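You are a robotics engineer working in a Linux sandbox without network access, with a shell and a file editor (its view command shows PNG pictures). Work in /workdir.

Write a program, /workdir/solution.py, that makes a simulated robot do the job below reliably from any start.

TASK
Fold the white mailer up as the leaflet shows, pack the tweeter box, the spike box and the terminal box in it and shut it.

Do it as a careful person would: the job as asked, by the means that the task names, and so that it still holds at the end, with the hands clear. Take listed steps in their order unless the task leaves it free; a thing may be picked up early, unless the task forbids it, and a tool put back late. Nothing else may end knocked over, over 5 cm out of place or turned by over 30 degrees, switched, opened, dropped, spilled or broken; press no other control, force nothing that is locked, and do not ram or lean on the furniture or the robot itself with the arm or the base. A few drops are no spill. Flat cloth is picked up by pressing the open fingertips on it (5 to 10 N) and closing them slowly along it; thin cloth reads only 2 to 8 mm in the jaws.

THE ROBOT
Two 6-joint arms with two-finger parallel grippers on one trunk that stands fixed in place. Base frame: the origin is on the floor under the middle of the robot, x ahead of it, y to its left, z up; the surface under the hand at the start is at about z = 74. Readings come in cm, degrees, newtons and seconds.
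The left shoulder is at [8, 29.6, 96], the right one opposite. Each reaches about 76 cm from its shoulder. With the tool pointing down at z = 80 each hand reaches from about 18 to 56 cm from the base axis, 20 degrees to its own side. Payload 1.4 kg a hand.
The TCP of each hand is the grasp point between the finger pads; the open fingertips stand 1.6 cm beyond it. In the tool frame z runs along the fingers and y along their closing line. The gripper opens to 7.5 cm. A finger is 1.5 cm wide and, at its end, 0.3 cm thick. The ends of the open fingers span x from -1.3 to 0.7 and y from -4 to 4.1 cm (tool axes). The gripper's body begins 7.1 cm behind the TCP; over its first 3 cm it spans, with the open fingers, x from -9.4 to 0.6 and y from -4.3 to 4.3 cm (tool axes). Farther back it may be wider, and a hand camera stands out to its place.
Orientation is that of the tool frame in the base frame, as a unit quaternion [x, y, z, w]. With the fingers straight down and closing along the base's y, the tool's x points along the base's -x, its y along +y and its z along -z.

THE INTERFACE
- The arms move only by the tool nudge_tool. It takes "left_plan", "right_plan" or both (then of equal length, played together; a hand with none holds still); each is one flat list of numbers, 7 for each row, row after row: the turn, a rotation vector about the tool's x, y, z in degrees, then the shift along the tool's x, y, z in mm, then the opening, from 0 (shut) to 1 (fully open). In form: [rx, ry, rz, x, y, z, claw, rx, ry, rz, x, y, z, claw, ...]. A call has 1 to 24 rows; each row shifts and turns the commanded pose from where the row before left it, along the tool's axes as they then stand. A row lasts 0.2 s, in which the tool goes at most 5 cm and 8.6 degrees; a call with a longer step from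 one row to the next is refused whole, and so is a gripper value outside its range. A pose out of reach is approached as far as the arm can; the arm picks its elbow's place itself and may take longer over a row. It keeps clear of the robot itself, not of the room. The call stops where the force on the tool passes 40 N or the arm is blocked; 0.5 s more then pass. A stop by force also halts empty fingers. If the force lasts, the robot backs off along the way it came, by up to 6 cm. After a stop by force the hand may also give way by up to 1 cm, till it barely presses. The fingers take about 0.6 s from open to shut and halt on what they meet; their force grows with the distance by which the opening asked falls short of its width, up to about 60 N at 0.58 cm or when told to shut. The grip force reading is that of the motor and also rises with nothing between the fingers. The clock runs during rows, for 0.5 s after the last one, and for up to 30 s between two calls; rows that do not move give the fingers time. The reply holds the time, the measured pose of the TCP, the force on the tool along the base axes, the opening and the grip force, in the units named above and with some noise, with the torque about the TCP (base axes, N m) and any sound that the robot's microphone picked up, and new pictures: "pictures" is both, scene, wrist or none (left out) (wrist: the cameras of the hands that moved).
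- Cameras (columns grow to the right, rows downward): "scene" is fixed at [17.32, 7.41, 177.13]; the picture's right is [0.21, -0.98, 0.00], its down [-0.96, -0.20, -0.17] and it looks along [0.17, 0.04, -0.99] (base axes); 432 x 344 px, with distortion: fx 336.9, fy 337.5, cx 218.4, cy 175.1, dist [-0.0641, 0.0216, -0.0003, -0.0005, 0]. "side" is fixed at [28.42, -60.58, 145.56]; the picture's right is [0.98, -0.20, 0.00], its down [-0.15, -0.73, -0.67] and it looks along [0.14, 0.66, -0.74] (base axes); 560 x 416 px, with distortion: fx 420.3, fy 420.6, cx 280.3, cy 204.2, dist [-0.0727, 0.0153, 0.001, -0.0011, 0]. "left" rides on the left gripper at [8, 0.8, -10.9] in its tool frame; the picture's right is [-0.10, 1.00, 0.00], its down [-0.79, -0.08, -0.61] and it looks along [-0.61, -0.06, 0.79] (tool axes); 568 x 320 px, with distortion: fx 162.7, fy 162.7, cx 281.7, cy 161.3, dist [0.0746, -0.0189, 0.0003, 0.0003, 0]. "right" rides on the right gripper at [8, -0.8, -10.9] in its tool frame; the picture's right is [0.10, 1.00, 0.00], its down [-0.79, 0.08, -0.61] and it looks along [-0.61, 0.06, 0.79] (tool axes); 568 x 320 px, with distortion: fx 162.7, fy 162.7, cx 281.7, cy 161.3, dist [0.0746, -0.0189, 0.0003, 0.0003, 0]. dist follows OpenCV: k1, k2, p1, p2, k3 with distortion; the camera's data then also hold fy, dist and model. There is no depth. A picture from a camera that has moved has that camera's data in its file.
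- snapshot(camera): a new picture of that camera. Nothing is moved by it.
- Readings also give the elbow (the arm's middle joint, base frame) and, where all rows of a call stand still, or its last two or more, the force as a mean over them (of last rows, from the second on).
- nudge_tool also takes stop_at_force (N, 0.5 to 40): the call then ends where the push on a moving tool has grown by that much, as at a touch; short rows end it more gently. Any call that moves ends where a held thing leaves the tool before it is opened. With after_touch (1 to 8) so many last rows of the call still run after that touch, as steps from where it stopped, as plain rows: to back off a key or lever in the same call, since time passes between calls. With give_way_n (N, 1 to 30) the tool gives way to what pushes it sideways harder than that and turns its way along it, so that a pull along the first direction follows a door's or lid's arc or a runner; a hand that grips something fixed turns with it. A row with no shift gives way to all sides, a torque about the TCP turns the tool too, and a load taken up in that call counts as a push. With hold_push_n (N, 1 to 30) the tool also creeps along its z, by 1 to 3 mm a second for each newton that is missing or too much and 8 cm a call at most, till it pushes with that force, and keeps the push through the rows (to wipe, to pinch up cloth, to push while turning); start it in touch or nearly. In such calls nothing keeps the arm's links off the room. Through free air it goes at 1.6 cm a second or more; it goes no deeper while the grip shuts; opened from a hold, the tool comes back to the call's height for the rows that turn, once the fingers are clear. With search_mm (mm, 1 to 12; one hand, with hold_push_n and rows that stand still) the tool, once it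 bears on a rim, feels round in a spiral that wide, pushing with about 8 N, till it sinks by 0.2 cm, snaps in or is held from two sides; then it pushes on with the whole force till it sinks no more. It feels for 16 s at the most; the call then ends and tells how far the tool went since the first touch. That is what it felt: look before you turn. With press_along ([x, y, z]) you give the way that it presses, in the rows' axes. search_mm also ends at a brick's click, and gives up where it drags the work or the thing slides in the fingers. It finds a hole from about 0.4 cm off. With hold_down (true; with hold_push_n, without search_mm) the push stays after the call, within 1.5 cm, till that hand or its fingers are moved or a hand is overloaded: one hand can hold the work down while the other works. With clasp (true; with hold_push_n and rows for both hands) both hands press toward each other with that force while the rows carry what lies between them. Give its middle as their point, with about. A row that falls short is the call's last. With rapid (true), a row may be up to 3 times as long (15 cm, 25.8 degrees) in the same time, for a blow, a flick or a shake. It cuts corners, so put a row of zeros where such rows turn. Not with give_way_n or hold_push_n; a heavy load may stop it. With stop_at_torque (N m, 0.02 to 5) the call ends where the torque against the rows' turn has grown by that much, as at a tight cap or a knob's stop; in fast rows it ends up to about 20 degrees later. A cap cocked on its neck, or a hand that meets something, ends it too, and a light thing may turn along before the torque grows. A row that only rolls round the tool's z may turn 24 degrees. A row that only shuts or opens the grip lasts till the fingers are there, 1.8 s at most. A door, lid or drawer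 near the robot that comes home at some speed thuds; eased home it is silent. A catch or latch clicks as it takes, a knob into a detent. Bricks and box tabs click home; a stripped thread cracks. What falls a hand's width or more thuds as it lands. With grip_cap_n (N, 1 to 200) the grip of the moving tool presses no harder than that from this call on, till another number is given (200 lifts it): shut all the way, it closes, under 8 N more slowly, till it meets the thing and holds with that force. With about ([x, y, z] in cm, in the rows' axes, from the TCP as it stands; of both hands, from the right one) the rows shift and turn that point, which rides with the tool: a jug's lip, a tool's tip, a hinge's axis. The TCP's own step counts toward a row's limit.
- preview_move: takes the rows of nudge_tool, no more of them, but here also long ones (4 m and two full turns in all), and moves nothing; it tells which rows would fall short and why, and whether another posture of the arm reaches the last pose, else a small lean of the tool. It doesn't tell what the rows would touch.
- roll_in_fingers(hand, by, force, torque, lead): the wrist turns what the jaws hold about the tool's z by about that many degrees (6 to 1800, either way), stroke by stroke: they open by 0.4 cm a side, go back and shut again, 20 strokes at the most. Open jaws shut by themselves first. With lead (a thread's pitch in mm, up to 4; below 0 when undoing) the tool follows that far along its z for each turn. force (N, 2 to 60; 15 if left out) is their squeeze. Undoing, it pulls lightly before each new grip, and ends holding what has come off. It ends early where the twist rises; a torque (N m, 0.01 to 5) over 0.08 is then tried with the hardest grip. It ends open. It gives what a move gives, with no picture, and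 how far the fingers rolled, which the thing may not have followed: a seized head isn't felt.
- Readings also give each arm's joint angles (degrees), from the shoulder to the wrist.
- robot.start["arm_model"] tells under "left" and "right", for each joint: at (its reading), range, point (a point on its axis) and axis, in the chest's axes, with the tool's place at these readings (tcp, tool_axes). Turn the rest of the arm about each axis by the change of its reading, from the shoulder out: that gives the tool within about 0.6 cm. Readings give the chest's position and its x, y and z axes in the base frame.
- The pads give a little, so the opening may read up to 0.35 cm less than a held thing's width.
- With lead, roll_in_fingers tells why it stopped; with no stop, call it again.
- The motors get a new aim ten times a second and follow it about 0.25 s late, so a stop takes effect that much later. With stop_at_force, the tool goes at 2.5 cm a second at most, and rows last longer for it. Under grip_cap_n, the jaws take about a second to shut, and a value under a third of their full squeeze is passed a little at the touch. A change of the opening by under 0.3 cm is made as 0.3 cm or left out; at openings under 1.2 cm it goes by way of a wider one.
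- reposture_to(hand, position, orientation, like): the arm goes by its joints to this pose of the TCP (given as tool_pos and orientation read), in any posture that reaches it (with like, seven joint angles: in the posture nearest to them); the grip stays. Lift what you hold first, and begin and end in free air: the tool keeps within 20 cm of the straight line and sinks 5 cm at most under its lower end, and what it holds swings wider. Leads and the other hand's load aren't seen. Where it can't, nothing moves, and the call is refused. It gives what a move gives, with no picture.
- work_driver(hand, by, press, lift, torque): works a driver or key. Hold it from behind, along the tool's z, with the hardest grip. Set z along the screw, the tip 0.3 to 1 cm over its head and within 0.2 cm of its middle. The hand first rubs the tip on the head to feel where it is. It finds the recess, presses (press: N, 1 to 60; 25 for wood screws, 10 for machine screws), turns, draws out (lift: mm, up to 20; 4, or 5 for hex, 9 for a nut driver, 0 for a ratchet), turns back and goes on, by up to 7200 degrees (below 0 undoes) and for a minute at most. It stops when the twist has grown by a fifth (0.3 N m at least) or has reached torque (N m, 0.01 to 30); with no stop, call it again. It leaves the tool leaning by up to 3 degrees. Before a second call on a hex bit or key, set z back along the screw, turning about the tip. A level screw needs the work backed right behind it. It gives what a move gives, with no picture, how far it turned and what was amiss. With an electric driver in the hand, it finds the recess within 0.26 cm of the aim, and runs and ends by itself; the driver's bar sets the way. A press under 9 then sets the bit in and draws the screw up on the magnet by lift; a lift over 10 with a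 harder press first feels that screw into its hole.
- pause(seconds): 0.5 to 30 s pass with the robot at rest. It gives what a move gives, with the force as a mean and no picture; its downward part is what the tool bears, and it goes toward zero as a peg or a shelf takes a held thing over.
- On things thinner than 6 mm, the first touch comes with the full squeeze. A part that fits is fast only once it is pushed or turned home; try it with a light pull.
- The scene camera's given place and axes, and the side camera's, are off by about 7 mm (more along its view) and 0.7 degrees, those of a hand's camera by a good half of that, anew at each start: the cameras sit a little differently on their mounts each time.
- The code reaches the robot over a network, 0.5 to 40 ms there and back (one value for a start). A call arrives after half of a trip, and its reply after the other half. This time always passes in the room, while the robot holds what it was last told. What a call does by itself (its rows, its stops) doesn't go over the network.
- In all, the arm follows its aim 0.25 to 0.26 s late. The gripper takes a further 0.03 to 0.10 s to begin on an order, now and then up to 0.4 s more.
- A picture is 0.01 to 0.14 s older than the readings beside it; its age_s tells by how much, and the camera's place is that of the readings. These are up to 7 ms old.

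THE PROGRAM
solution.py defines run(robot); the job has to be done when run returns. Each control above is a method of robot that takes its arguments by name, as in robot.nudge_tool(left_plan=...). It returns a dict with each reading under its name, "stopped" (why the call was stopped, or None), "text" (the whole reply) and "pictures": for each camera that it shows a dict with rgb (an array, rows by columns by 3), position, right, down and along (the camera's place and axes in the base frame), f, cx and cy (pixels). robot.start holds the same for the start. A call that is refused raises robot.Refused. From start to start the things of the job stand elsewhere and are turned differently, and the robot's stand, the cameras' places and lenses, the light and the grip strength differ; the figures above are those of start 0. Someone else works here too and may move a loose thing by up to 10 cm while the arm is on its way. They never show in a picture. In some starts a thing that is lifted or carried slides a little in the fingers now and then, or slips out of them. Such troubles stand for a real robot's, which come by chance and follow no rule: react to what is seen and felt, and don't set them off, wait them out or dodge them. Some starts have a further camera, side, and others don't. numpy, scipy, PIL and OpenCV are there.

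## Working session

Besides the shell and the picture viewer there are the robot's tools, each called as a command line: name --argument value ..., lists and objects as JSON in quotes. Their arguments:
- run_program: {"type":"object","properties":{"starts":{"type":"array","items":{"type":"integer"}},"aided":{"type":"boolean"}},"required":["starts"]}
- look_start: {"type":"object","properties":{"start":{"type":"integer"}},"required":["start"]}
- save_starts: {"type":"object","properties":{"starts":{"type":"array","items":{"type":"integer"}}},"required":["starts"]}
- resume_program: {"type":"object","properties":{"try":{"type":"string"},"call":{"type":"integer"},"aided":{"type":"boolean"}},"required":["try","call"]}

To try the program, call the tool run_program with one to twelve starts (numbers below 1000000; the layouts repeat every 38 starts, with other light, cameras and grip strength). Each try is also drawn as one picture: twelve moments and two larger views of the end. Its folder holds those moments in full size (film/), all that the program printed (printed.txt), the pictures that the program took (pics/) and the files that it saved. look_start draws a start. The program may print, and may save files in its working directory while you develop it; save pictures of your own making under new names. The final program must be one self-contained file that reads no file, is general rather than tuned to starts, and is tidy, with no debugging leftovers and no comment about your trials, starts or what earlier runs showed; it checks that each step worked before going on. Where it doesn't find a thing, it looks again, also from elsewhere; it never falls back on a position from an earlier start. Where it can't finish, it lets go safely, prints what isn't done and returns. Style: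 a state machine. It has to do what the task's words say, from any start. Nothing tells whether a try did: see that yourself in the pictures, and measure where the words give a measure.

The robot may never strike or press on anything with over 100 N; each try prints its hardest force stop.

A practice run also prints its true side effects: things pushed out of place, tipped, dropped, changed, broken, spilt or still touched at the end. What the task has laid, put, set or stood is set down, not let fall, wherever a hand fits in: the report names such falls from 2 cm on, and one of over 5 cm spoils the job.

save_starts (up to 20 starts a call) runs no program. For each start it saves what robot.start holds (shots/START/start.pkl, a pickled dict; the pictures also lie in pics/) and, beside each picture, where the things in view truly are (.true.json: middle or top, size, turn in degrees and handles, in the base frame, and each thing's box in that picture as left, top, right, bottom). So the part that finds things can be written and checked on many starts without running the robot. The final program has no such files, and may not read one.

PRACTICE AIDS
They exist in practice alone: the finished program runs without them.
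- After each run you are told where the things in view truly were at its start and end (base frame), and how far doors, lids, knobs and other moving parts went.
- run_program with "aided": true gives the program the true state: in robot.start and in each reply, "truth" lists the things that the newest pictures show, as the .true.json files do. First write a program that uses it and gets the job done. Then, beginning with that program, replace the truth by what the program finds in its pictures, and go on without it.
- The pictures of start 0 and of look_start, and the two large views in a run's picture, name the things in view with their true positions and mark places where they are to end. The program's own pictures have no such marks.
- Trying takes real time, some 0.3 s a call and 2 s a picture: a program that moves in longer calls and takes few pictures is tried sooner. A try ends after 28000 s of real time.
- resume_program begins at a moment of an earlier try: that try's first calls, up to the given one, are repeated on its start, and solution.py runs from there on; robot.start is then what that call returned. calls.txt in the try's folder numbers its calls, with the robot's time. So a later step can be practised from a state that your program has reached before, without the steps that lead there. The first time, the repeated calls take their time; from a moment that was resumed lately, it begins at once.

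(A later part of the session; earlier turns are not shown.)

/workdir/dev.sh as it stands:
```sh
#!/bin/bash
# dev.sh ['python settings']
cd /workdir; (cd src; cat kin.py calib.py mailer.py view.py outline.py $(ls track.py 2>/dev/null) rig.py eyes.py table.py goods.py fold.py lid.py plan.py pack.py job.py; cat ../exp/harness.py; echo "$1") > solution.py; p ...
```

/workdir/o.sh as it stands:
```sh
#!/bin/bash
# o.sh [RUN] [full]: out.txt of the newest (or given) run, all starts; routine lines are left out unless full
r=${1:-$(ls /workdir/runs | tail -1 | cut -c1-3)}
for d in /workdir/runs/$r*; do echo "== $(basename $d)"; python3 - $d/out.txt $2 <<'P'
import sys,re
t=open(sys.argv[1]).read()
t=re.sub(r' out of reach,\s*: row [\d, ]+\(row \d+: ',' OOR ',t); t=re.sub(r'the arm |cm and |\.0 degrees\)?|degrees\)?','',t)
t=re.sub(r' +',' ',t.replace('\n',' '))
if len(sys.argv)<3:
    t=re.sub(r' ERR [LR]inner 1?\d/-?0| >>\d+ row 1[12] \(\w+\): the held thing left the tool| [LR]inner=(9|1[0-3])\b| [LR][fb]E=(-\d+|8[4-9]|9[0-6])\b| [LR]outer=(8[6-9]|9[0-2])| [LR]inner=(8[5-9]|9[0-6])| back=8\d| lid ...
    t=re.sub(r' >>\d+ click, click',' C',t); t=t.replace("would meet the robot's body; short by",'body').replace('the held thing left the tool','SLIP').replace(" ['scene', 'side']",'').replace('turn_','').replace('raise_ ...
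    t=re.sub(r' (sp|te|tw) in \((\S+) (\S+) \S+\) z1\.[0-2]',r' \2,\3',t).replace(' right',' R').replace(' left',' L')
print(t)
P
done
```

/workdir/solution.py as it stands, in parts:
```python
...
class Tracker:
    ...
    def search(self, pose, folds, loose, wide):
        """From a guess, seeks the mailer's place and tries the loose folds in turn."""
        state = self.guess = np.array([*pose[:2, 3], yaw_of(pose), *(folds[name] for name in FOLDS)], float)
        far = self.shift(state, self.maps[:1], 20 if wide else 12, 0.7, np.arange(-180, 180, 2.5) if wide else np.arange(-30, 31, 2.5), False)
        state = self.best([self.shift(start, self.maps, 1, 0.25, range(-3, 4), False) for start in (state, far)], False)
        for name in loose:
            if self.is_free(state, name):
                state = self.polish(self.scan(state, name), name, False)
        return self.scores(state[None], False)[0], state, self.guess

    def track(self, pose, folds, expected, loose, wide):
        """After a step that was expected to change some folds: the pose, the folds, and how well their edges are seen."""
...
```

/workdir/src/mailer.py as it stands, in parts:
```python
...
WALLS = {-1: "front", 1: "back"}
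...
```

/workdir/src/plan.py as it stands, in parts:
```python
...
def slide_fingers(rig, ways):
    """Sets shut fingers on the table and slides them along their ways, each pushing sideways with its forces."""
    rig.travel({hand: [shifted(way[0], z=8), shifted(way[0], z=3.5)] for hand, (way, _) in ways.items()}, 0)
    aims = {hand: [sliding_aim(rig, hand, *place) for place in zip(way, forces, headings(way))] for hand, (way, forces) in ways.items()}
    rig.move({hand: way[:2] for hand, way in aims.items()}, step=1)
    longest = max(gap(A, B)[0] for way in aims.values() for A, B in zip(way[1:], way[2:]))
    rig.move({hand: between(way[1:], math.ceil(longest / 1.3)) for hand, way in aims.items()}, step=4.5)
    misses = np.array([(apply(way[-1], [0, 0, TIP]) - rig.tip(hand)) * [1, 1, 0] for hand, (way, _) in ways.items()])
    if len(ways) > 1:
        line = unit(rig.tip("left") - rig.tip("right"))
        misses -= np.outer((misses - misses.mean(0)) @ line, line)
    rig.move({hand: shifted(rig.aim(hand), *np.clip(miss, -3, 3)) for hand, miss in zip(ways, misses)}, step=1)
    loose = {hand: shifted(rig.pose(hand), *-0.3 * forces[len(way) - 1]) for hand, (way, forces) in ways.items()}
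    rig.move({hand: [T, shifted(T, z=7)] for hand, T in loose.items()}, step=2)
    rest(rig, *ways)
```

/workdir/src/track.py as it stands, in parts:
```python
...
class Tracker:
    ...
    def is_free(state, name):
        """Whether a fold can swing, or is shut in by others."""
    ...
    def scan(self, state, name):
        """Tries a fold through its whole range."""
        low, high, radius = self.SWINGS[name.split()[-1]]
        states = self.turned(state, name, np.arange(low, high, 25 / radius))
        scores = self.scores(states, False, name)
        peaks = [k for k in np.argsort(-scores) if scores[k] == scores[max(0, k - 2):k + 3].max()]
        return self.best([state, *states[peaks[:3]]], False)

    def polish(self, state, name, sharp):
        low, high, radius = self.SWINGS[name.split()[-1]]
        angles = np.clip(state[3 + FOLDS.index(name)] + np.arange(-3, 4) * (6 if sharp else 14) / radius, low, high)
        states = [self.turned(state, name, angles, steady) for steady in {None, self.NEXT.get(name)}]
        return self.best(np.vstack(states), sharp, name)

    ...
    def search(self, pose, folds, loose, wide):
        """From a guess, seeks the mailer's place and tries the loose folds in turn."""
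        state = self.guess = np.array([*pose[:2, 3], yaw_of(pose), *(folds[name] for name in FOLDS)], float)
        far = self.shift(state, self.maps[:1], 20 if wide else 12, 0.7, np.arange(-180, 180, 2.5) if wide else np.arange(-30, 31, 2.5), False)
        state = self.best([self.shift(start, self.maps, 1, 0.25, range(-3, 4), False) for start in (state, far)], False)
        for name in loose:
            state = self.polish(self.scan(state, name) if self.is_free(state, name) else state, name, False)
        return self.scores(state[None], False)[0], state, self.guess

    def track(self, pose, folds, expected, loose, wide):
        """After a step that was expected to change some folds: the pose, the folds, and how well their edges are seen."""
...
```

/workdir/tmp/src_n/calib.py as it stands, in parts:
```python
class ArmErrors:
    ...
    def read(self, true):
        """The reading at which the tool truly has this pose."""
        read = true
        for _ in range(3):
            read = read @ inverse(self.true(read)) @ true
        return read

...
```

```bash
cd /workdir; python3 - <<'E'
s=open('src/track.py').read()
s=s.replace('''            state = self.polish(self.scan(state, name) if self.is_free(state, name) else state, name, False)
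''','''            if self.is_free(state, name):
                state = self.polish(self.scan(state, name), name, False)
            elif name in WALLS.values():
                state = self.polish(state, name, False)
''')
open('src/track.py','w').write(s)
E
cat tmp/lg.sh; tmp/lg.sh 103_start8 170 186; echo; tmp/lg.sh 098_start27 144 155;  ./o.sh 103 | grep -A1 "start8$"; ./o.sh 098 | grep -A1 "start27$"
```

```text
#!/bin/bash
# lg.sh RUN_DIR_SUFFIX from to
awk -v a=$2 -v b=$3 '$1>=a && $1<=b' /workdir/runs/$1/log.txt | grep -v 'snapshot\|pause' | sed "s/nudge_tool//; s/{'grip_cap_n': 200}//; s/  */ /g; s/\[ /[/g; s/\. / /g; s/\.\]/]/g; s/ |\$//; s/ \]/]/g" | cut -d' ' -f1,3- | sed 's/ tip / /g'
176 l [-16.6 -1.2 19.2] z [-3 10] aim [-16.5 -1.4 19.4] F [1 0 0] g 7.5 | 
178 l [44.9 27.8 77.6] z [-6 0] aim [44.7 27.7 77.6] F [-0 1 1] g 0.0 | r [33.8 -8 77.5] z [-4 -3] aim [33.7 -7.9 77.6] F [-0 -1 1] g 0.0 | 
179 l [44.2 27.6 74.1] z [-7 -0] aim [38.3 24.1 72.8] F [-0 0 0] g 0.0 | r [33.4 -8.1 74.2] z [-5 -4] aim [32.6 -0.8 73.1] F [1 0 -0] g 0.0 | 
180 l [42.6 25.7 74] z [-4 0] aim [38.3 24.1 72.8] F [6 4 4] g 0.0 | r [32.5 -4.3 74] z [-4 -3] aim [32.6 -0.8 73.1] F [0 -6 7] g 0.0 | 
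181 l [27 21.3 74.1] z [-5 4] aim [28.7 17.7 73.3] F [-2 7 3] g 0.0 | r [43.3 -5.3 73.9] z [-4 -2] aim [47.2 -1 72.4] F [-2 -4 9] g 0.0 | 
182 l [23.3 12.3 74] z [-1 8] aim [24.8 6.9 73.5] F [-0 6 7] g 0.0 | r [52.9 3.1 74] z [19 15] aim [49.5 2.9 71.3] F [2 -2 4] g 0.0 | 
183 l [22.8 10.6 74] z [-2 8] aim [24.6 5.1 73.5] F [-2 6 7] g 0.0 | r [52.8 2.7 74.1] z [19 15] aim [49.6 1.9 71.3] F [4 1 3] g 0.0 | 
184 l [22.3 11.3 80.5] z [-1 8] aim [21.9 11.1 81] F [-0 1 -1] g 0.0 | r [53.9 2.6 80.8] z [19 15] aim [53.8 2.7 81.1] F [0 1 -0] g 0.0 | 
185 l [35.5 28.8 93.7] z [10 -1] aim [35.3 29 93.4] F [0 -1 -0] g 0.0 | r [35.5 -29.4 94] z [11 1] aim [35.3 -29 93.4] F [1 -1 0] g 0.0 | 
186 reposture_to {'hand': 'left', 'position': [34.57368906679617, 29.615379185071443, 95.39265339468062], 'like': [1.8, 5.5, 0.0, 104.1, 62.0, 91.3, 0.6], 'orientation': [0.006619560543136246, 0.9969494345243536, 0.014057945888905946, 0.07648778057423238]} 

144 l [-22.7 2 19.7] z [-1 10] aim [-22.7 1.9 19.4] F [-0 0 0] g 7.5 | 
146 l [40.7 23.9 77.7] z [-5 1] aim [40.8 23.9 77.6] F [-0 0 2] g 0.0 | r [35.4 -13.2 77.6] z [-5 -3] aim [35.6 -13.2 77.6] F [-1 -0 2] g 0.0 | 
147 l [39.1 21.7 74] z [-3 1] aim [35.7 19.7 72.9] F [5 4 5] g 0.0 | r [33.5 -9.1 74] z [-5 -1] aim [33.3 -7.1 73] F [-1 -5 4] g 0.0 | 
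148 l [30.2 19.6 74] z [-5 3] aim [30.6 17.1 73.2] F [2 2 4] g 0.0 | r [43 -9 73.9] z [-8 -5] aim [48.1 -3.9 72.5] F [-5 -6 9] g 0.0 | 
149 l [24.2 15 74.2] z [-7 10] aim [26.9 4.3 73.5] F [1 -0 1] g 0.0 | r [46.6 -7.7 74.3] z [3 -5] aim [51.8 3 70.9] F [-0 -1 2] g 0.0 | 
150 l [25.8 3.1 73.9] z [-0 1] aim [26.6 1.2 73.5] F [-2 6 4] g 0.0 | r [55.7 4.9 74.2] z [25 18] aim [51.5 4.2 70.4] F [-0 -4 6] g 0.0 | 
151 l [25.9 3.1 74] z [1 -1] aim [25.8 2.6 73.5] F [0 -0 2] g 0.0 | r [55.7 4.9 74.3] z [26 19] aim [50.9 3.3 70.4] F [3 0 6] g 0.0 | 
152 l [25.3 3.2 81] z [2 -2] aim [24.9 3.4 81] F [1 -2 -1] g 0.0 | r [57.2 5.3 81.3] z [28 21] aim [56.6 5.1 81.3] F [1 1 -2] g 0.0 | 
153 l [35.5 29 93.6] z [10 -0] aim [35.3 29 93.4] F [1 -0 -0] g 0.0 | r [35.3 -29.1 93.9] z [11 0] aim [35.3 -29 93.4] F [1 -0 0] g 0.0 | 
154 reposture_to {'hand': 'left', 'position': [35.511576054109355, 28.680536985204377, 95.48558267096668], 'like': [0.5, 6.1, 0.0, 103.6, 60.4, 86.5, 2.2], 'orientation': [-0.017184945855322473, 0.995426719522577, -0.026855723980721044, 0.09005050686110348]} 
155 reposture_to {'hand': 'right', 'position': [34.61180165282382, -30.065721652127518, 94.97174364799211], 'like': [0.7, 4.7, 0.0, 105.0, 60.7, 90.8, -1.4], 'orientation': [-0.015263024698626152, 0.996709788907049, -0.013170960575876139, 0.07850581234165757]} 
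== 103_start8
#0 survey table 15.5 -39.5 67.5 (37.0 -3.0 0) (31.5 12.9 -109) #74 park spike R (56.0 -33.0 -3) #113 park terminal R (31.0 -35.0 -11) #152 park tweeter L (43.0 46.0 23) #177 blank >>179 row 6 (left): 40 N moved to (35.8 -1.4 -16) #197 blank moved to (37.5 -2.4 1) #214 rfront front=17 #235 rback lid=10 #256 sback #281 sfront #302 slide moved (0.4 -1.1 1) ERR RbE -29/-40 #319 ears R #347 ears L #375 roll R C #414 roll L C #449 pack spike pack: the spike box has moved #478 park terminal R (34.0 -33.0 -6) #505 pack spike -5.8,0.6 #532 pack terminal 5.7,0.2 #558 pack tweeter -0.2,0.4 #583 bend_tuck tuck=54 #602 wing L Lwing=94 #617 wing R Rwing=96 #632 shut lid=91 tuck=85 DONE t=966 real 1478 
== 098_start27
#0 survey table 17.5 -44.5 64.5 (40.0 -3.0 0) (30.0 6.8 -98) #79 park terminal R (55.0 -34.0 -5) #119 park tweeter L (43.0 46.0 23) #145 blank >>149 row 18 (right): 40 N moved to (41.2 -4.3 -4) #165 rfront front=17 #186 rback lid=10 #206 sback #231 sfront #252 slide moved (-0.5 -0.6 1) #269 ears R #297 ears L #325 roll R C #360 roll L C #397 pack spike -5.3,0.2 #425 pack terminal >>436 row 6 (right): SLIP pack: stopped in row 6 (right hand): SLIP te now (44.6 -26.1 -0) #449 pack terminal 5.6,0.1 #476 pack tweeter -0.0,0.3 #501 bend_tuck tuck=62 moved (-0.0 -2.4 1) #515 wing L Lwing=94 #530 wing R Rwing=93 #546 shut lid=91 tuck=85 DONE t=879 real 1392 
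```

```bash
cd /workdir; ls runs/103_start8 | grep -v "^ck_\|^look_"; cat runs/103_start8/printed.txt; grep -h ">>.* N" runs/09[0-9]_*/out.txt runs/1*/out.txt | head -20; sed -n 1,176p src/kin.py
```

```text
calls.txt
film
film.png
log.txt
out.txt
pics
printed.txt
solution.py
DONE
  >>104 row 5 (right): 40 N 
  >>461 row 11 (left): 42 N 
  >>185 row 24 (right): 40 N 
  >>264 the right forearm leant on something, up to 4 N
  >>178 row 11 (right): 40 N 
  >>345 row 11 (right): 45 N 
  >>346 row 2 (right): 40 N 
  >>384 row 11 (right): 46 N 
  >>385 row 2 (right): 45 N 
  >>566 the right forearm leant on something, up to 7 N
  >>149 row 18 (right): 40 N 
  >>215 the right forearm leant on something, up to 4 N
  >>427 row 11 (left): 40 N 
  >>179 row 6 (left): 40 N 
import math
import re
from collections import Counter
from contextlib import contextmanager, suppress
from itertools import islice, takewhile
import numpy as np
import cv2
from scipy.optimize import least_squares
from scipy.spatial.transform import Rotation as Rot

X, Y, Z = np.eye(3)
HANDS = ("left", "right")


def unit(v):
    v = np.asarray(v, float)
    return v / np.linalg.norm(v)


def turn(axis, degrees):
    """Rotation matrix about an axis."""
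    return cv2.Rodrigues(unit(axis) * math.radians(degrees))[0]


def rotvec(R):
    return Rot.from_matrix(R).as_rotvec()


def frame(R=None, p=None):
    T = np.eye(4)
    if R is not None:
        T[:3, :3] = R
    if p is not None:
        T[:3, 3] = p
    return T


def inverse(T):
    return frame(T[:3, :3].T, -T[:3, :3].T @ T[:3, 3])


def apply(T, points):
    return np.asarray(points, float) @ T[:3, :3].T + T[:3, 3]


def hinge(point, axis, degrees):
    R = turn(axis, degrees)
    return frame(R, np.asarray(point, float) - R @ np.asarray(point, float))


def twist(x, about=(0, 0, 0)):
    """Small rigid motion: rotation vector x[:3] (radians) about a point, then shift x[3:]."""
    R = cv2.Rodrigues(np.array(x[:3], float))[0]
    return frame(R, np.asarray(about, float) - R @ np.asarray(about, float) + x[3:6])


def blend(A, B, s):
    R = A[:3, :3] @ cv2.Rodrigues(rotvec(A[:3, :3].T @ B[:3, :3]) * s)[0]
    return frame(R, A[:3, 3] + s * (B[:3, 3] - A[:3, 3]))


def gap(A, B):
    """Distance (cm) and angle (degrees) between two poses."""
    cos = (np.trace(A[:3, :3].T @ B[:3, :3]) - 1) / 2
    return np.linalg.norm(A[:3, 3] - B[:3, 3]), math.degrees(math.acos(max(-1.0, min(1.0, cos))))


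def aimed(z, x):
    """Tool orientation with the fingers along z and the camera's side toward x."""
    z = unit(z)
    x = unit(np.asarray(x, float) - z * (z @ np.asarray(x, float)))
    return np.column_stack([x, np.cross(z, x), z])


def wrap(degrees):
    return (degrees + 180.0) % 360.0 - 180.0


class Kinematics:
    """Forward and inverse kinematics of one arm, from the model that the robot gives."""
    USED = [0, 1, 3, 4, 5, 6]
    HAND = 13
    STIFFNESS = np.array([75.0, 75.0, 75.0, 11.0, 11.0, 11.0])

    def __init__(self, model, chest):
        self.at = np.array(model["at"], float)[self.USED]
        self.range = np.array(model["range"], float)[self.USED]
        self.points = apply(chest, np.array(model["point"])[self.USED])
        self.axes = np.array([unit(a) for a in np.array(model["axis"])[self.USED] @ chest[:3, :3].T])
        tool = Rot.from_matrix(np.array(model["tool_axes"]).T).as_matrix()
        self.tool = chest @ frame(tool, model["tcp"])
        p, a = self.points, self.axes
        wrist = p[5] + a[5] * ((p[4] - p[5]) @ a[5])
        self.wrist_in_tool = apply(inverse(self.tool), wrist)
        out = np.cross(a[1], Z)
        self.heading = math.degrees(math.atan2(out[1], out[0]))
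        self.shoulder_out = (p[1] - p[0]) @ out
        self.lengths, self.slopes = [], []
        for v in (p[2] - p[1], p[3] - p[2], wrist - p[3]):
            self.lengths.append(math.hypot(v @ out, v[2]))
            self.slopes.append(math.degrees(math.atan2(v[2], v @ out)))
        self.swing_sign = 1.0 if a[4] @ out > 0 else -1.0

    def links(self, q):
        """The motion of each link away from the model's own posture."""
        T, out = np.eye(4), []
        for point, axis, change in zip(self.points, self.axes, q - self.at):
            T = T @ hinge(point, axis, change)
            out.append(T)
        return out

    def forward(self, q):
        return self.links(q)[-1] @ self.tool

    def loaded(self, T, force, point):
        """The command under which the soft joints let the tool rest at T while it pushes at a point with a force."""
        q = self.solve(T)[0]
        L = self.links(q)
        torque = [np.cross(link[:3, :3] @ axis, point - apply(link, at)) @ force / 100
                  for link, axis, at in zip(L, self.axes, self.points)]
        return self.forward(q + np.degrees(torque / self.STIFFNESS)) @ inverse(L[-1] @ self.tool) @ T

    def spheres(self, T):
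        """Centres and radii of spheres that roughly fill the hand (the first HAND of them) and the arm."""
        L, p = self.links(self.solve(T)[0]), self.points
        wrist, swing = apply(T, self.wrist_in_tool), apply(L[3], p[4])
        shoulder, elbow, pitch = apply(L[0], p[1]), apply(L[1], p[2]), apply(L[2], p[3])
        parts = [(apply(T, [[0, 0, 0.6], [-1.2, 0, -1.6], [4, 0, -11.8]]), 1.0),
                 (apply(T, [[-2.4, 0, -4], [8.3, 0, -11.3]]), 2.4),
                 (apply(T, [[x, y, -7.2] for x in (-7.2, -4.4, -1.6) for y in (-2.2, 2.2)]), 2.3),
                 (apply(T, [[-4.4, 0, -10.5], [-4.4, 0, -13.5]]), 3.0),
                 (np.linspace(wrist, wrist + 1.45 * (swing - wrist), 3), 4.3), (np.linspace(pitch, swing, 3), 4.5),
                 (np.linspace(elbow, pitch, 8), 3.3), (np.linspace(shoulder, elbow, 7), 4.7)]
        return np.vstack([c for c, _ in parts]), np.concatenate([[r] * len(c) for c, r in parts])

    def eased(self, T, margin=3.0):
        """The pose turned about its point by as little as keeps the wrist's joints off their limits."""
        place, x = T[:3, 3] + T[:3, 2], T[:3, 0]
        for _ in range(8):
            q = self.solve(T)[0]
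            held = np.r_[q[:3], np.clip(q, self.range[:, 0] + margin, self.range[:, 1] - margin)[3:]]
            if np.abs(held - q).max() < 0.3:
                break
            R = (self.forward(held) @ inverse(self.forward(q)) @ T)[:3, :3]
            R = aimed(R[:, 2], x) if held[5] == q[5] else R
            T, x = frame(R, place - R[:, 2]), R[:, 0]
        return T

    def solve(self, T):
        """Joint angles for a tool pose and their least margin to a limit (degrees; below 0 out of reach)."""
        wrist = apply(T, self.wrist_in_tool)
        d = wrist - self.points[0]
        heading = math.atan2(d[1], d[0])
        out = np.array([math.cos(heading), math.sin(heading), 0.0])
        side = np.array([-out[1], out[0], 0.0])
        z = T[:3, 2]
        slope = math.atan2(z[2], z @ out)
        if slope > math.pi / 2:
            slope -= 2 * math.pi
        a, b, c = self.lengths
        r = d @ out - self.shoulder_out - c * math.cos(slope)
        h = wrist[2] - self.points[1][2] - c * math.sin(slope)
        reach = math.hypot(r, h)
        spare = a + b - 0.8 - reach
        reach = min(max(reach, 3.0), a + b)
        base = math.atan2(h, r)
        upper = base + math.acos(min(1.0, (a * a + reach * reach - b * b) / (2 * a * reach)))
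        fore = base - math.acos(min(1.0, (b * b + reach * reach - a * a) / (2 * b * reach)))
        d1, d2, d3 = (s0 - math.degrees(s) for s0, s in zip(self.slopes, (upper, fore, slope)))
        q = self.at.copy()
        q[0] += wrap(math.degrees(heading) - self.heading) * self.axes[0][2]
        q[1:4] += d1, d2 - d1, d3 - d2
        q[4] = 90.0 + self.swing_sign * math.degrees(math.asin(max(-1.0, min(1.0, z @ side))))
        swing_axis = np.cross(out * math.cos(slope) + Z * math.sin(slope), side)
        q[5] = math.degrees(math.atan2(-swing_axis @ T[:3, 1], -swing_axis @ T[:3, 0])) * self.swing_sign
        return q, min((q - self.range[:, 0]).min(), (self.range[:, 1] - q).min(), 5 * spare)
```

```bash
cd /workdir; sed -i 's/rig.move({hand: way\[:2\] for hand, way in aims.items()}, step=1)/rig.move({hand: way[:2] for hand, way in aims.items()}, step=0.6)/' src/plan.py; grep -n "way\[:2\]" src/plan.py; ./dev.sh
```

```text
89:    rig.move({hand: way[:2] for hand, way in aims.items()}, step=0.6)
```

run_program --starts '[50,56,57,58,60,61,62,63,64,66,67,69]' --aided true

```text
start 50: the program ran to its end; ended at 930 s after 565 calls; force stops 0; side effects: none; picture: runs/104_start50/film.png
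truly, at the start (base frame, cm): white mailer middle [43.9, -9.1, 74.1], turned -97.0 degrees; tweeter box middle [39.5, 30.1, 74.9], turned -109.0 degrees; white mailer inside top [44.3, -9.2, 74.3], turned -97.0 degrees; spike box middle [53.8, -43.9, 74.8], turned 16.0 degrees; terminal box middle [41.1, -47.1, 74.8], turned -104.0 degrees; white mailer left front ear middle [36.1, 4.6, 74.1], turned to -0.0 degrees (shut 90.0, open 0.0); white mailer front wall middle [34.4, -8.0, 74.1], turned to -0.0 degrees (shut 90.0, open 0.0); white mailer left outer wall middle [45.6, 4.8, 74.1], turned to -0.0 degrees (shut 90.0, open 0.0); red lead middle [41.4, -68.0, 74.3]; white mailer left wall top middle [46.1, 8.7, 74.1], turned to 0.0 degrees (shut 90.0, open 0.0); white mailer left inner wall middle [46.6, 12.6, 74.1], turned to 0.0 degrees (shut 90.0, open 0.0); white mailer right front ear middle [33.0, -20.5, 74.1], turned to -0.0 degrees (shut 90.0, open 0.0); white mailer left back ear middle [54.8, 2.3, 74.1], turned to 0.0 degrees (shut 90.0, open 0.0); white mailer back wall middle [53.4, -10.3, 74.1], turned to -0.0 degrees (shut 90.0, open 0.0); white mailer right outer wall middle [42.2, -23.0, 74.1], turned to -0.0 degrees (shut 90.0, open 0.0); red plug middle [53.8, -65.6, 74.7], turned -90.0 degrees
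truly, at the end (base frame, cm): white mailer left wall top middle [38.9, 9.8, 81.5], turned to 80.7 degrees (shut 90.0, open 0.0); white mailer right wall top middle [38.5, -10.2, 81.5], turned to 78.6 degrees (shut 90.0, open 0.0); white mailer left outer wall middle [38.9, 10.2, 77.8], turned to 89.7 degrees (shut 90.0, open 0.0); white mailer right outer wall middle [38.5, -10.5, 77.8], turned to 89.7 degrees (shut 90.0, open 0.0); white mailer left inner wall middle [38.9, 9.5, 78.0], turned to 98.7 degrees (shut 90.0, open 0.0); white mailer left lid wing middle [39.0, 8.8, 78.5], turned to 94.0 degrees (shut 90.0, open 0.0); white mailer right inner wall middle [38.5, -9.8, 78.0], turned to 100.7 degrees (shut 90.0, open 0.0); white mailer right lid wing middle [38.7, -9.2, 78.5], turned to 92.8 degrees (shut 90.0, open 0.0); white mailer lid middle [38.7, -0.2, 81.2], turned to 91.3 degrees (shut 90.0, open 0.0); white mailer front wall middle [32.8, -0.1, 77.8], turned to 89.3 degrees (shut 90.0, open 0.0); white mailer tuck flap middle [33.1, -0.1, 77.7], turned to 88.4 degrees (shut 90.0, open 0.0); white mailer back wall middle [44.5, -0.3, 77.8], turned to 91.0 degrees (shut 90.0, open 0.0); red lead middle [41.4, -68.0, 74.3]
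truly, parts that move: white mailer left front ear turns from 90 (shut) to 0 (open) degrees: -0 at the start, -30 to 153.7 on the way, 89.5 at the end; white mailer front wall turns from 90 (shut) to 0 (open) degrees: -0 at the start, -0 to 147.9 on the way, 89.3 at the end; white mailer left outer wall turns from 90 (shut) to 0 (open) degrees: -0 at the start, -0.1 to 90.4 on the way, 89.7 at the end; white mailer left wall top turns from 90 (shut) to 0 (open) degrees: 0 at the start, -0.7 to 82.4 on the way, 80.7 at the end; white mailer left inner wall turns from 90 (shut) to 0 (open) degrees: 0 at the start, 0 to 132.1 on the way, 98.7 at the end; white mailer right front ear turns from 90 (shut) to 0 (open) degrees: -0 at the start, -30 to 159.9 on the way, 89.5 at the end; white mailer left back ear turns from 90 (shut) to 0 (open) degrees: 0 at the start, -73 to 154 on the way, 89.5 at the end; white mailer back wall turns from 90 (shut) to 0 (open) degrees: -0 at the start, -0 to 159.8 on the way, 91 at the end
DONE

start 56: the program ran to its end; ended at 965 s after 612 calls; force stops 0; side effects: none; picture: runs/104_start56/film.png
truly, at the start (base frame, cm): white mailer middle [26.4, -9.7, 74.1], turned -88.0 degrees; tweeter box middle [37.6, 36.4, 74.9], turned 179.0 degrees; white mailer inside top [26.8, -9.7, 74.3], turned -88.0 degrees; spike box middle [47.3, -27.8, 74.8], turned 13.0 degrees; terminal box middle [40.8, -35.8, 74.8], turned 15.0 degrees; white mailer left outer wall middle [25.8, 4.3, 74.1], turned to -0.0 degrees (shut 90.0, open 0.0); white mailer left wall top middle [25.7, 8.3, 74.1], turned to 0.0 degrees (shut 90.0, open 0.0); white mailer left back ear middle [35.3, 3.3, 74.1], turned to 0.0 degrees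 (shut 90.0, open 0.0); white mailer left inner wall middle [25.5, 12.2, 74.1], turned to 0.0 degrees (shut 90.0, open 0.0); white mailer left front ear middle [16.5, 2.5, 74.1], turned to -0.0 degrees (shut 90.0, open 0.0); white mailer back wall middle [36.0, -9.3, 74.1], turned to -0.0 degrees (shut 90.0, open 0.0); white mailer left lid wing middle [44.8, 3.0, 74.1], turned to 0.0 degrees (shut 90.0, open 0.0); white mailer front wall middle [16.9, -10.1, 74.1], turned to -0.0 degrees (shut 90.0, open 0.0); white mailer lid middle [45.3, -8.9, 74.1], turned to -0.0 degrees (shut 90.0, open 0.0); red lead middle [31.4, -63.0, 74.3]; white mailer right back ear middle [36.3, -21.9, 74.1], turned to 0.0 degrees (shut 90.0, open 0.0)
truly, at the end (base frame, cm): white mailer left wall top middle [39.9, 10.0, 81.5], turned to 83.7 degrees (shut 90.0, open 0.0); white mailer right wall top middle [39.9, -10.0, 81.5], turned to 79.7 degrees (shut 90.0, open 0.0); white mailer left outer wall middle [39.9, 10.4, 77.8], turned to 89.7 degrees (shut 90.0, open 0.0); white mailer right outer wall middle [39.9, -10.3, 77.8], turned to 89.7 degrees (shut 90.0, open 0.0); white mailer left inner wall middle [39.9, 9.7, 77.9], turned to 95.7 degrees (shut 90.0, open 0.0); white mailer left lid wing middle [40.1, 9.1, 78.5], turned to 91.9 degrees (shut 90.0, open 0.0); white mailer right inner wall middle [39.9, -9.6, 78.0], turned to 99.6 degrees (shut 90.0, open 0.0); white mailer right lid wing middle [40.1, -9.0, 78.5], turned to 92.8 degrees (shut 90.0, open 0.0); white mailer lid middle [39.9, 0.0, 81.2], turned to 91.3 degrees (shut 90.0, open 0.0); white mailer front wall middle [34.0, 0.0, 77.8], turned to 89.3 degrees (shut 90.0, open 0.0); white mailer back wall middle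 [45.7, 0.0, 77.8], turned to 91.0 degrees (shut 90.0, open 0.0); red plug middle [43.8, -60.6, 74.7], turned -90.0 degrees; red lead middle [31.4, -63.0, 74.3]; red plug middle [43.8, -65.4, 74.7], turned -90.0 degrees
truly, parts that move: white mailer left outer wall turns from 90 (shut) to 0 (open) degrees: -0 at the start, -0.1 to 90.4 on the way, 89.7 at the end; white mailer left wall top turns from 90 (shut) to 0 (open) degrees: 0 at the start, -0.6 to 85.3 on the way, 83.7 at the end; white mailer left back ear turns from 90 (shut) to 0 (open) degrees: 0 at the start, -71.9 to 150.7 on the way, 89.5 at the end; white mailer left inner wall turns from 90 (shut) to 0 (open) degrees: 0 at the start, 0 to 131.5 on the way, 95.7 at the end; white mailer left front ear turns from 90 (shut) to 0 (open) degrees: -0 at the start, -62.8 to 151.7 on the way, 89.5 at the end; white mailer back wall turns from 90 (shut) to 0 (open) degrees: -0 at the start, -0 to 159.5 on the way, 91 at the end; white mailer left lid wing turns from 90 (shut) to 0 (open) degrees: 0 at the start, 0 to 167.3 on the way, 91.9 at the end; white mailer front wall turns from 90 (shut) to 0 (open) degrees: -0 at the start, -0 to 157.2 on the way, 89.3 at the end
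DONE

start 57: the program ran to its end; ended at 922 s after 560 calls; force stops 0; side effects: none; picture: runs/104_start57/film.png
truly, at the start (base frame, cm): white mailer middle [38.4, -12.6, 74.1], turned -70.0 degrees; tweeter box middle [30.1, 23.4, 74.9], turned 128.0 degrees; white mailer inside top [38.8, -12.4, 74.3], turned -70.0 degrees; spike box middle [37.0, -37.1, 74.8], turned -83.0 degrees; terminal box middle [38.7, -48.0, 74.8], turned -96.0 degrees; white mailer left wall top middle [32.3, 4.4, 74.1], turned to 0.0 degrees (shut 90.0, open 0.0); white mailer left front ear middle [25.3, -3.9, 74.1], turned to -0.0 degrees (shut 90.0, open 0.0); white mailer left outer wall middle [33.7, 0.6, 74.1], turned to -0.0 degrees (shut 90.0, open 0.0); white mailer left inner wall middle [31.0, 8.1, 74.1], turned to 0.0 degrees (shut 90.0, open 0.0); white mailer left back ear middle [43.0, 2.5, 74.1], turned to 0.0 degrees (shut 90.0, open 0.0); white mailer right front ear middle [33.9, -27.6, 74.1], turned to -0.0 degrees (shut 90.0, open 0.0); white mailer front wall middle [29.5, -15.8, 74.1], turned to -0.0 degrees (shut 90.0, open 0.0); white mailer right outer wall middle [43.2, -25.7, 74.1], turned to -0.0 degrees (shut 90.0, open 0.0); white mailer right wall top middle [44.5, -29.5, 74.1], turned to 0.0 degrees (shut 90.0, open 0.0); white mailer back wall middle [47.4, -9.3, 74.1], turned to -0.0 degrees (shut 90.0, open 0.0); white mailer right inner wall middle [45.9, -33.2, 74.1], turned to 0.0 degrees (shut 90.0, open 0.0)
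truly, at the end (base frame, cm): white mailer left wall top middle [39.5, 10.5, 81.5], turned to 85.4 degrees (shut 90.0, open 0.0); white mailer right wall top middle [39.6, -9.5, 81.5], turned to 86.5 degrees (shut 90.0, open 0.0); white mailer left outer wall middle [39.5, 10.8, 77.8], turned to 89.6 degrees (shut 90.0, open 0.0); white mailer right outer wall middle [39.6, -9.9, 77.8], turned to 89.6 degrees (shut 90.0, open 0.0); white mailer left inner wall middle [39.5, 10.1, 77.9], turned to 94.0 degrees (shut 90.0, open 0.0); white mailer left lid wing middle [39.7, 9.6, 78.5], turned to 92.4 degrees (shut 90.0, open 0.0); white mailer right inner wall middle [39.6, -9.2, 77.9], turned to 92.9 degrees (shut 90.0, open 0.0); white mailer right lid wing middle [39.8, -8.6, 78.5], turned to 93.4 degrees (shut 90.0, open 0.0); white mailer lid middle [39.6, 0.5, 81.2], turned to 91.3 degrees (shut 90.0, open 0.0); white mailer front wall middle [33.6, 0.5, 77.8], turned to 89.4 degrees (shut 90.0, open 0.0); white mailer back wall middle [45.4, 0.5, 77.8], turned to 91.0 degrees (shut 90.0, open 0.0); red plug middle [48.9, -65.5, 74.7], turned -90.0 degrees; red lead middle [36.4, -68.0, 74.3]
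truly, parts that move: white mailer left wall top turns from 90 (shut) to 0 (open) degrees: 0 at the start, -0.7 to 86.8 on the way, 85.4 at the end; white mailer left front ear turns from 90 (shut) to 0 (open) degrees: -0 at the start, -42.3 to 155 on the way, 89.5 at the end; white mailer left outer wall turns from 90 (shut) to 0 (open) degrees: -0 at the start, -0 to 90.4 on the way, 89.6 at the end; white mailer left inner wall turns from 90 (shut) to 0 (open) degrees: 0 at the start, 0 to 132.3 on the way, 94 at the end; white mailer left back ear turns from 90 (shut) to 0 (open) degrees: 0 at the start, -71.3 to 152.1 on the way, 89.5 at the end; white mailer right front ear turns from 90 (shut) to 0 (open) degrees: -0 at the start, -42.3 to 160.3 on the way, 89.5 at the end; white mailer front wall turns from 90 (shut) to 0 (open) degrees: -0 at the start, -0 to 151.1 on the way, 89.4 at the end; white mailer right outer wall turns from 90 (shut) to 0 (open) degrees: -0 at the start, -0 to 90.4 on the way, 89.6 at the end
DONE

start 58: the program ran to its end; ended at 853 s after 502 calls; force stops 0; side effects: none; picture: runs/104_start58/film.png
truly, at the start (base frame, cm): white mailer middle [42.9, 3.5, 74.1], turned -96.0 degrees; tweeter box middle [39.1, 43.6, 74.9], turned -133.0 degrees; white mailer inside top [43.3, 3.5, 74.3], turned -96.0 degrees; spike box middle [55.1, -19.1, 74.8], turned -92.0 degrees; terminal box middle [65.3, -34.3, 74.8], turned 180.0 degrees; red lead middle [41.4, -57.9, 74.3]; red plug middle [53.9, -55.5, 74.7], turned -90.0 degrees; white mailer front wall middle [33.5, 4.5, 74.1], turned to -0.0 degrees (shut 90.0, open 0.0); white mailer left front ear middle [34.9, 17.1, 74.1], turned to -0.0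 degrees (shut 90.0, open 0.0); red plug middle [53.9, -60.3, 74.7], turned -90.0 degrees; white mailer right front ear middle [32.2, -8.1, 74.1], turned to -0.0 degrees (shut 90.0, open 0.0); white mailer left outer wall middle [44.4, 17.4, 74.1], turned to -0.0 degrees (shut 90.0, open 0.0); white mailer left wall top middle [44.8, 21.4, 74.1], turned to 0.0 degrees (shut 90.0, open 0.0); white mailer left inner wall middle [45.3, 25.3, 74.1], turned to 0.0 degrees (shut 90.0, open 0.0); white mailer right outer wall middle [41.4, -10.4, 74.1], turned to -0.0 degrees (shut 90.0, open 0.0); white mailer back wall middle [52.4, 2.5, 74.1], turned to -0.0 degrees (shut 90.0, open 0.0)
truly, at the end (base frame, cm): white mailer left wall top middle [39.1, 10.4, 81.5], turned to 78.8 degrees (shut 90.0, open 0.0); white mailer right wall top middle [39.1, -9.6, 81.5], turned to 81.4 degrees (shut 90.0, open 0.0); white mailer left outer wall middle [39.1, 10.7, 77.8], turned to 89.7 degrees (shut 90.0, open 0.0); white mailer left inner wall middle [39.1, 10.0, 78.0], turned to 100.5 degrees (shut 90.0, open 0.0); white mailer right outer wall middle [39.1, -10.0, 77.8], turned to 89.7 degrees (shut 90.0, open 0.0); white mailer left lid wing middle [39.2, 9.5, 78.5], turned to 91.8 degrees (shut 90.0, open 0.0); white mailer right inner wall middle [39.1, -9.2, 78.0], turned to 97.9 degrees (shut 90.0, open 0.0); white mailer right lid wing middle [39.2, -8.6, 78.5], turned to 94.5 degrees (shut 90.0, open 0.0); white mailer lid middle [39.1, 0.4, 81.2], turned to 91.3 degrees (shut 90.0, open 0.0); white mailer front wall middle [33.2, 0.4, 77.8], turned to 89.3 degrees (shut 90.0, open 0.0); white mailer back wall middle [44.9, 0.4, 77.8], turned to 91.0 degrees (shut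 90.0, open 0.0); red lead middle [41.4, -57.9, 74.3]; red plug middle [53.9, -55.5, 74.7], turned -90.0 degrees; red plug middle [53.9, -60.3, 74.7], turned -90.0 degrees
truly, parts that move: white mailer front wall turns from 90 (shut) to 0 (open) degrees: -0 at the start, -0 to 159.2 on the way, 89.3 at the end; white mailer left front ear turns from 90 (shut) to 0 (open) degrees: -0 at the start, -70.3 to 154.4 on the way, 89.5 at the end; white mailer right front ear turns from 90 (shut) to 0 (open) degrees: -0 at the start, -70.3 to 158.7 on the way, 89.5 at the end; white mailer left outer wall turns from 90 (shut) to 0 (open) degrees: -0 at the start, -0.1 to 90.4 on the way, 89.7 at the end; white mailer left wall top turns from 90 (shut) to 0 (open) degrees: 0 at the start, -0.6 to 80.8 on the way, 78.8 at the end; white mailer left inner wall turns from 90 (shut) to 0 (open) degrees: 0 at the start, 0 to 132.4 on the way, 100.5 at the end; white mailer right outer wall turns from 90 (shut) to 0 (open) degrees: -0 at the start, -0.1 to 90.4 on the way, 89.7 at the end; white mailer back wall turns from 90 (shut) to 0 (open) degrees: -0 at the start, -0 to 159.6 on the way, 91 at the end
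DONE

start 60: the program ran to its end; ended at 911 s after 549 calls; force stops 0; side effects: none; picture: runs/104_start60/film.png
truly, at the start (base frame, cm): white mailer middle [33.1, -0.4, 74.1], turned -83.0 degrees; tweeter box middle [29.0, 45.1, 74.9], turned -101.0 degrees; white mailer inside top [33.5, -0.3, 74.3], turned -83.0 degrees; spike box middle [29.6, -32.2, 74.8], turned 34.0 degrees; terminal box middle [47.8, -26.8, 74.8], turned 146.0 degrees; white mailer left outer wall middle [31.3, 13.5, 74.1], turned to -0.0 degrees (shut 90.0, open 0.0); white mailer right inner wall middle [36.0, -22.1, 74.1], turned to 0.0 degrees (shut 90.0, open 0.0); white mailer right wall top middle [35.4, -18.2, 74.1], turned to 0.0 degrees (shut 90.0, open 0.0); white mailer left wall top middle [30.8, 17.5, 74.1], turned to 0.0 degrees (shut 90.0, open 0.0); white mailer right outer wall middle [34.9, -14.3, 74.1], turned to -0.0 degrees (shut 90.0, open 0.0); white mailer left front ear middle [22.2, 11.0, 74.1], turned to -0.0 degrees (shut 90.0, open 0.0); white mailer left inner wall middle [30.3, 21.4, 74.1], turned to 0.0 degrees (shut 90.0, open 0.0); white mailer left back ear middle [40.9, 13.4, 74.1], turned to 0.0 degrees (shut 90.0, open 0.0); white mailer right front ear middle [25.4, -14.1, 74.1], turned to -0.0 degrees (shut 90.0, open 0.0); white mailer right back ear middle [44.1, -11.7, 74.1], turned to 0.0 degrees (shut 90.0, open 0.0); white mailer front wall middle [23.7, -1.6, 74.1], turned to -0.0 degrees (shut 90.0, open 0.0)
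truly, at the end (base frame, cm): white mailer left wall top middle [40.2, 9.8, 81.5], turned to 80.2 degrees (shut 90.0, open 0.0); white mailer right wall top middle [40.8, -10.2, 81.5], turned to 84.3 degrees (shut 90.0, open 0.0); white mailer left outer wall middle [40.1, 10.1, 77.8], turned to 89.7 degrees (shut 90.0, open 0.0); white mailer right outer wall middle [40.8, -10.6, 77.8], turned to 89.7 degrees (shut 90.0, open 0.0); white mailer left inner wall middle [40.2, 9.4, 78.0], turned to 99.2 degrees (shut 90.0, open 0.0); white mailer left lid wing middle [40.3, 8.9, 78.5], turned to 91.6 degrees (shut 90.0, open 0.0); white mailer right inner wall middle [40.8, -9.8, 77.9], turned to 95.1 degrees (shut 90.0, open 0.0); white mailer right lid wing middle [40.9, -9.2, 78.5], turned to 93.8 degrees (shut 90.0, open 0.0); white mailer lid middle [40.5, -0.2, 81.2], turned to 91.3 degrees (shut 90.0, open 0.0); white mailer front wall middle [34.5, -0.4, 77.8], turned to 89.3 degrees (shut 90.0, open 0.0); red plug middle [43.8, -55.6, 74.7], turned -90.0 degrees; red lead middle [31.4, -58.0, 74.3]; white mailer back wall middle [46.3, 0.0, 77.8], turned to 91.0 degrees (shut 90.0, open 0.0); red plug middle [43.8, -60.4, 74.7], turned -90.0 degrees; test amplifier middle [58.5, -60.5, 77.7], turned -90.0 degrees
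truly, parts that move: white mailer left outer wall turns from 90 (shut) to 0 (open) degrees: -0 at the start, -0.1 to 90.4 on the way, 89.7 at the end; white mailer right inner wall turns from 90 (shut) to 0 (open) degrees: 0 at the start, -0.1 to 131.4 on the way, 95.1 at the end; white mailer right wall top turns from 90 (shut) to 0 (open) degrees: 0 at the start, -0.5 to 86.2 on the way, 84.3 at the end; white mailer left wall top turns from 90 (shut) to 0 (open) degrees: 0 at the start, -0.6 to 82.1 on the way, 80.2 at the end; white mailer right outer wall turns from 90 (shut) to 0 (open) degrees: -0 at the start, -0 to 90.4 on the way, 89.7 at the end; white mailer left front ear turns from 90 (shut) to 0 (open) degrees: -0 at the start, -63.1 to 155.8 on the way, 89.5 at the end; white mailer left inner wall turns from 90 (shut) to 0 (open) degrees: 0 at the start, 0 to 131.7 on the way, 99.2 at the end; white mailer left back ear turns from 90 (shut) to 0 (open) degrees: 0 at the start, -73.1 to 154.5 on the way, 89.5 at the end
DONE

start 61: the program ran to its end; ended at 927 s after 574 calls; force stops 0; side effects: none; picture: runs/104_start61/film.png
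truly, at the start (base frame, cm): white mailer middle [51.0, 17.0, 74.1], turned 42.0 degrees; tweeter box middle [42.4, 53.2, 74.9], turned 56.0 degrees; white mailer inside top [50.7, 17.3, 74.3], turned 42.0 degrees; spike box middle [50.7, -18.9, 74.8], turned 72.0 degrees; terminal box middle [63.0, -5.5, 74.8], turned -98.0 degrees; white mailer left lid wing middle [29.4, 23.0, 74.1], turned to 0.0 degrees (shut 90.0, open 0.0); red lead middle [46.4, -52.9, 74.3]; white mailer lid middle [38.2, 31.1, 74.1], turned to -0.0 degrees (shut 90.0, open 0.0); white mailer tuck flap middle [32.2, 37.7, 74.1], turned to -0.0 degrees (shut 90.0, open 0.0); white mailer left back ear middle [35.3, 15.5, 74.1], turned to 0.0 degrees (shut 90.0, open 0.0); white mailer back wall middle [44.5, 24.1, 74.1], turned to -0.0 degrees (shut 90.0, open 0.0); white mailer right lid wing middle [47.1, 39.1, 74.1], turned to 0.0 degrees (shut 90.0, open 0.0); white mailer left outer wall middle [40.6, 7.6, 74.1], turned to -0.0 degrees (shut 90.0, open 0.0); red plug middle [58.9, -50.5, 74.7], turned -90.0 degrees; white mailer left wall top middle [37.7, 4.9, 74.1], turned to 0.0 degrees (shut 90.0, open 0.0); red plug middle [58.9, -55.3, 74.7], turned -90.0 degrees
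truly, at the end (base frame, cm): white mailer right wall top middle [42.5, -10.3, 81.5], turned to 78.6 degrees (shut 90.0, open 0.0); white mailer left wall top middle [42.6, 9.7, 81.5], turned to 78.6 degrees (shut 90.0, open 0.0); white mailer right outer wall middle [42.5, -10.6, 77.8], turned to 89.7 degrees (shut 90.0, open 0.0); white mailer left outer wall middle [42.6, 10.1, 77.8], turned to 89.7 degrees (shut 90.0, open 0.0); white mailer right inner wall middle [42.5, -9.9, 78.0], turned to 100.7 degrees (shut 90.0, open 0.0); white mailer left inner wall middle [42.6, 9.3, 78.0], turned to 100.7 degrees (shut 90.0, open 0.0); white mailer lid middle [42.6, -0.3, 81.2], turned to 91.4 degrees (shut 90.0, open 0.0); red lead middle [46.4, -52.9, 74.3]; white mailer front wall middle [36.6, -0.3, 77.8], turned to 89.4 degrees (shut 90.0, open 0.0); white mailer tuck flap middle [36.9, -0.3, 77.7], turned to 88.3 degrees (shut 90.0, open 0.0); red plug middle [58.9, -50.5, 74.7], turned -90.0 degrees; red plug middle [58.9, -55.3, 74.7], turned -90.0 degrees
truly, parts that move: white mailer left lid wing turns from 90 (shut) to 0 (open) degrees: 0 at the start, 0 to 165.9 on the way, 91.4 at the end; white mailer lid turns from 90 (shut) to 0 (open) degrees: -0 at the start, -40.3 to 91.4 on the way, 91.4 at the end; white mailer tuck flap turns from 90 (shut) to 0 (open) degrees: -0 at the start, -4.3 to 111.6 on the way, 88.3 at the end; white mailer left back ear turns from 90 (shut) to 0 (open) degrees: 0 at the start, -69.9 to 154.7 on the way, 89.5 at the end; white mailer back wall turns from 90 (shut) to 0 (open) degrees: -0 at the start, -0 to 158.9 on the way, 90.9 at the end; white mailer right lid wing turns from 90 (shut) to 0 (open) degrees: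 0 at the start, 0 to 167.6 on the way, 95 at the end; white mailer left outer wall turns from 90 (shut) to 0 (open) degrees: -0 at the start, -5.4 to 90.4 on the way, 89.7 at the end; white mailer left wall top turns from 90 (shut) to 0 (open) degrees: 0 at the start, -0.5 to 81.6 on the way, 78.6 at the end
DONE

start 62: the program ran to its end; ended at 1038 s after 666 calls; force stops 1, the hardest at 40 N; side effects: none; picture: runs/104_start62/film.png
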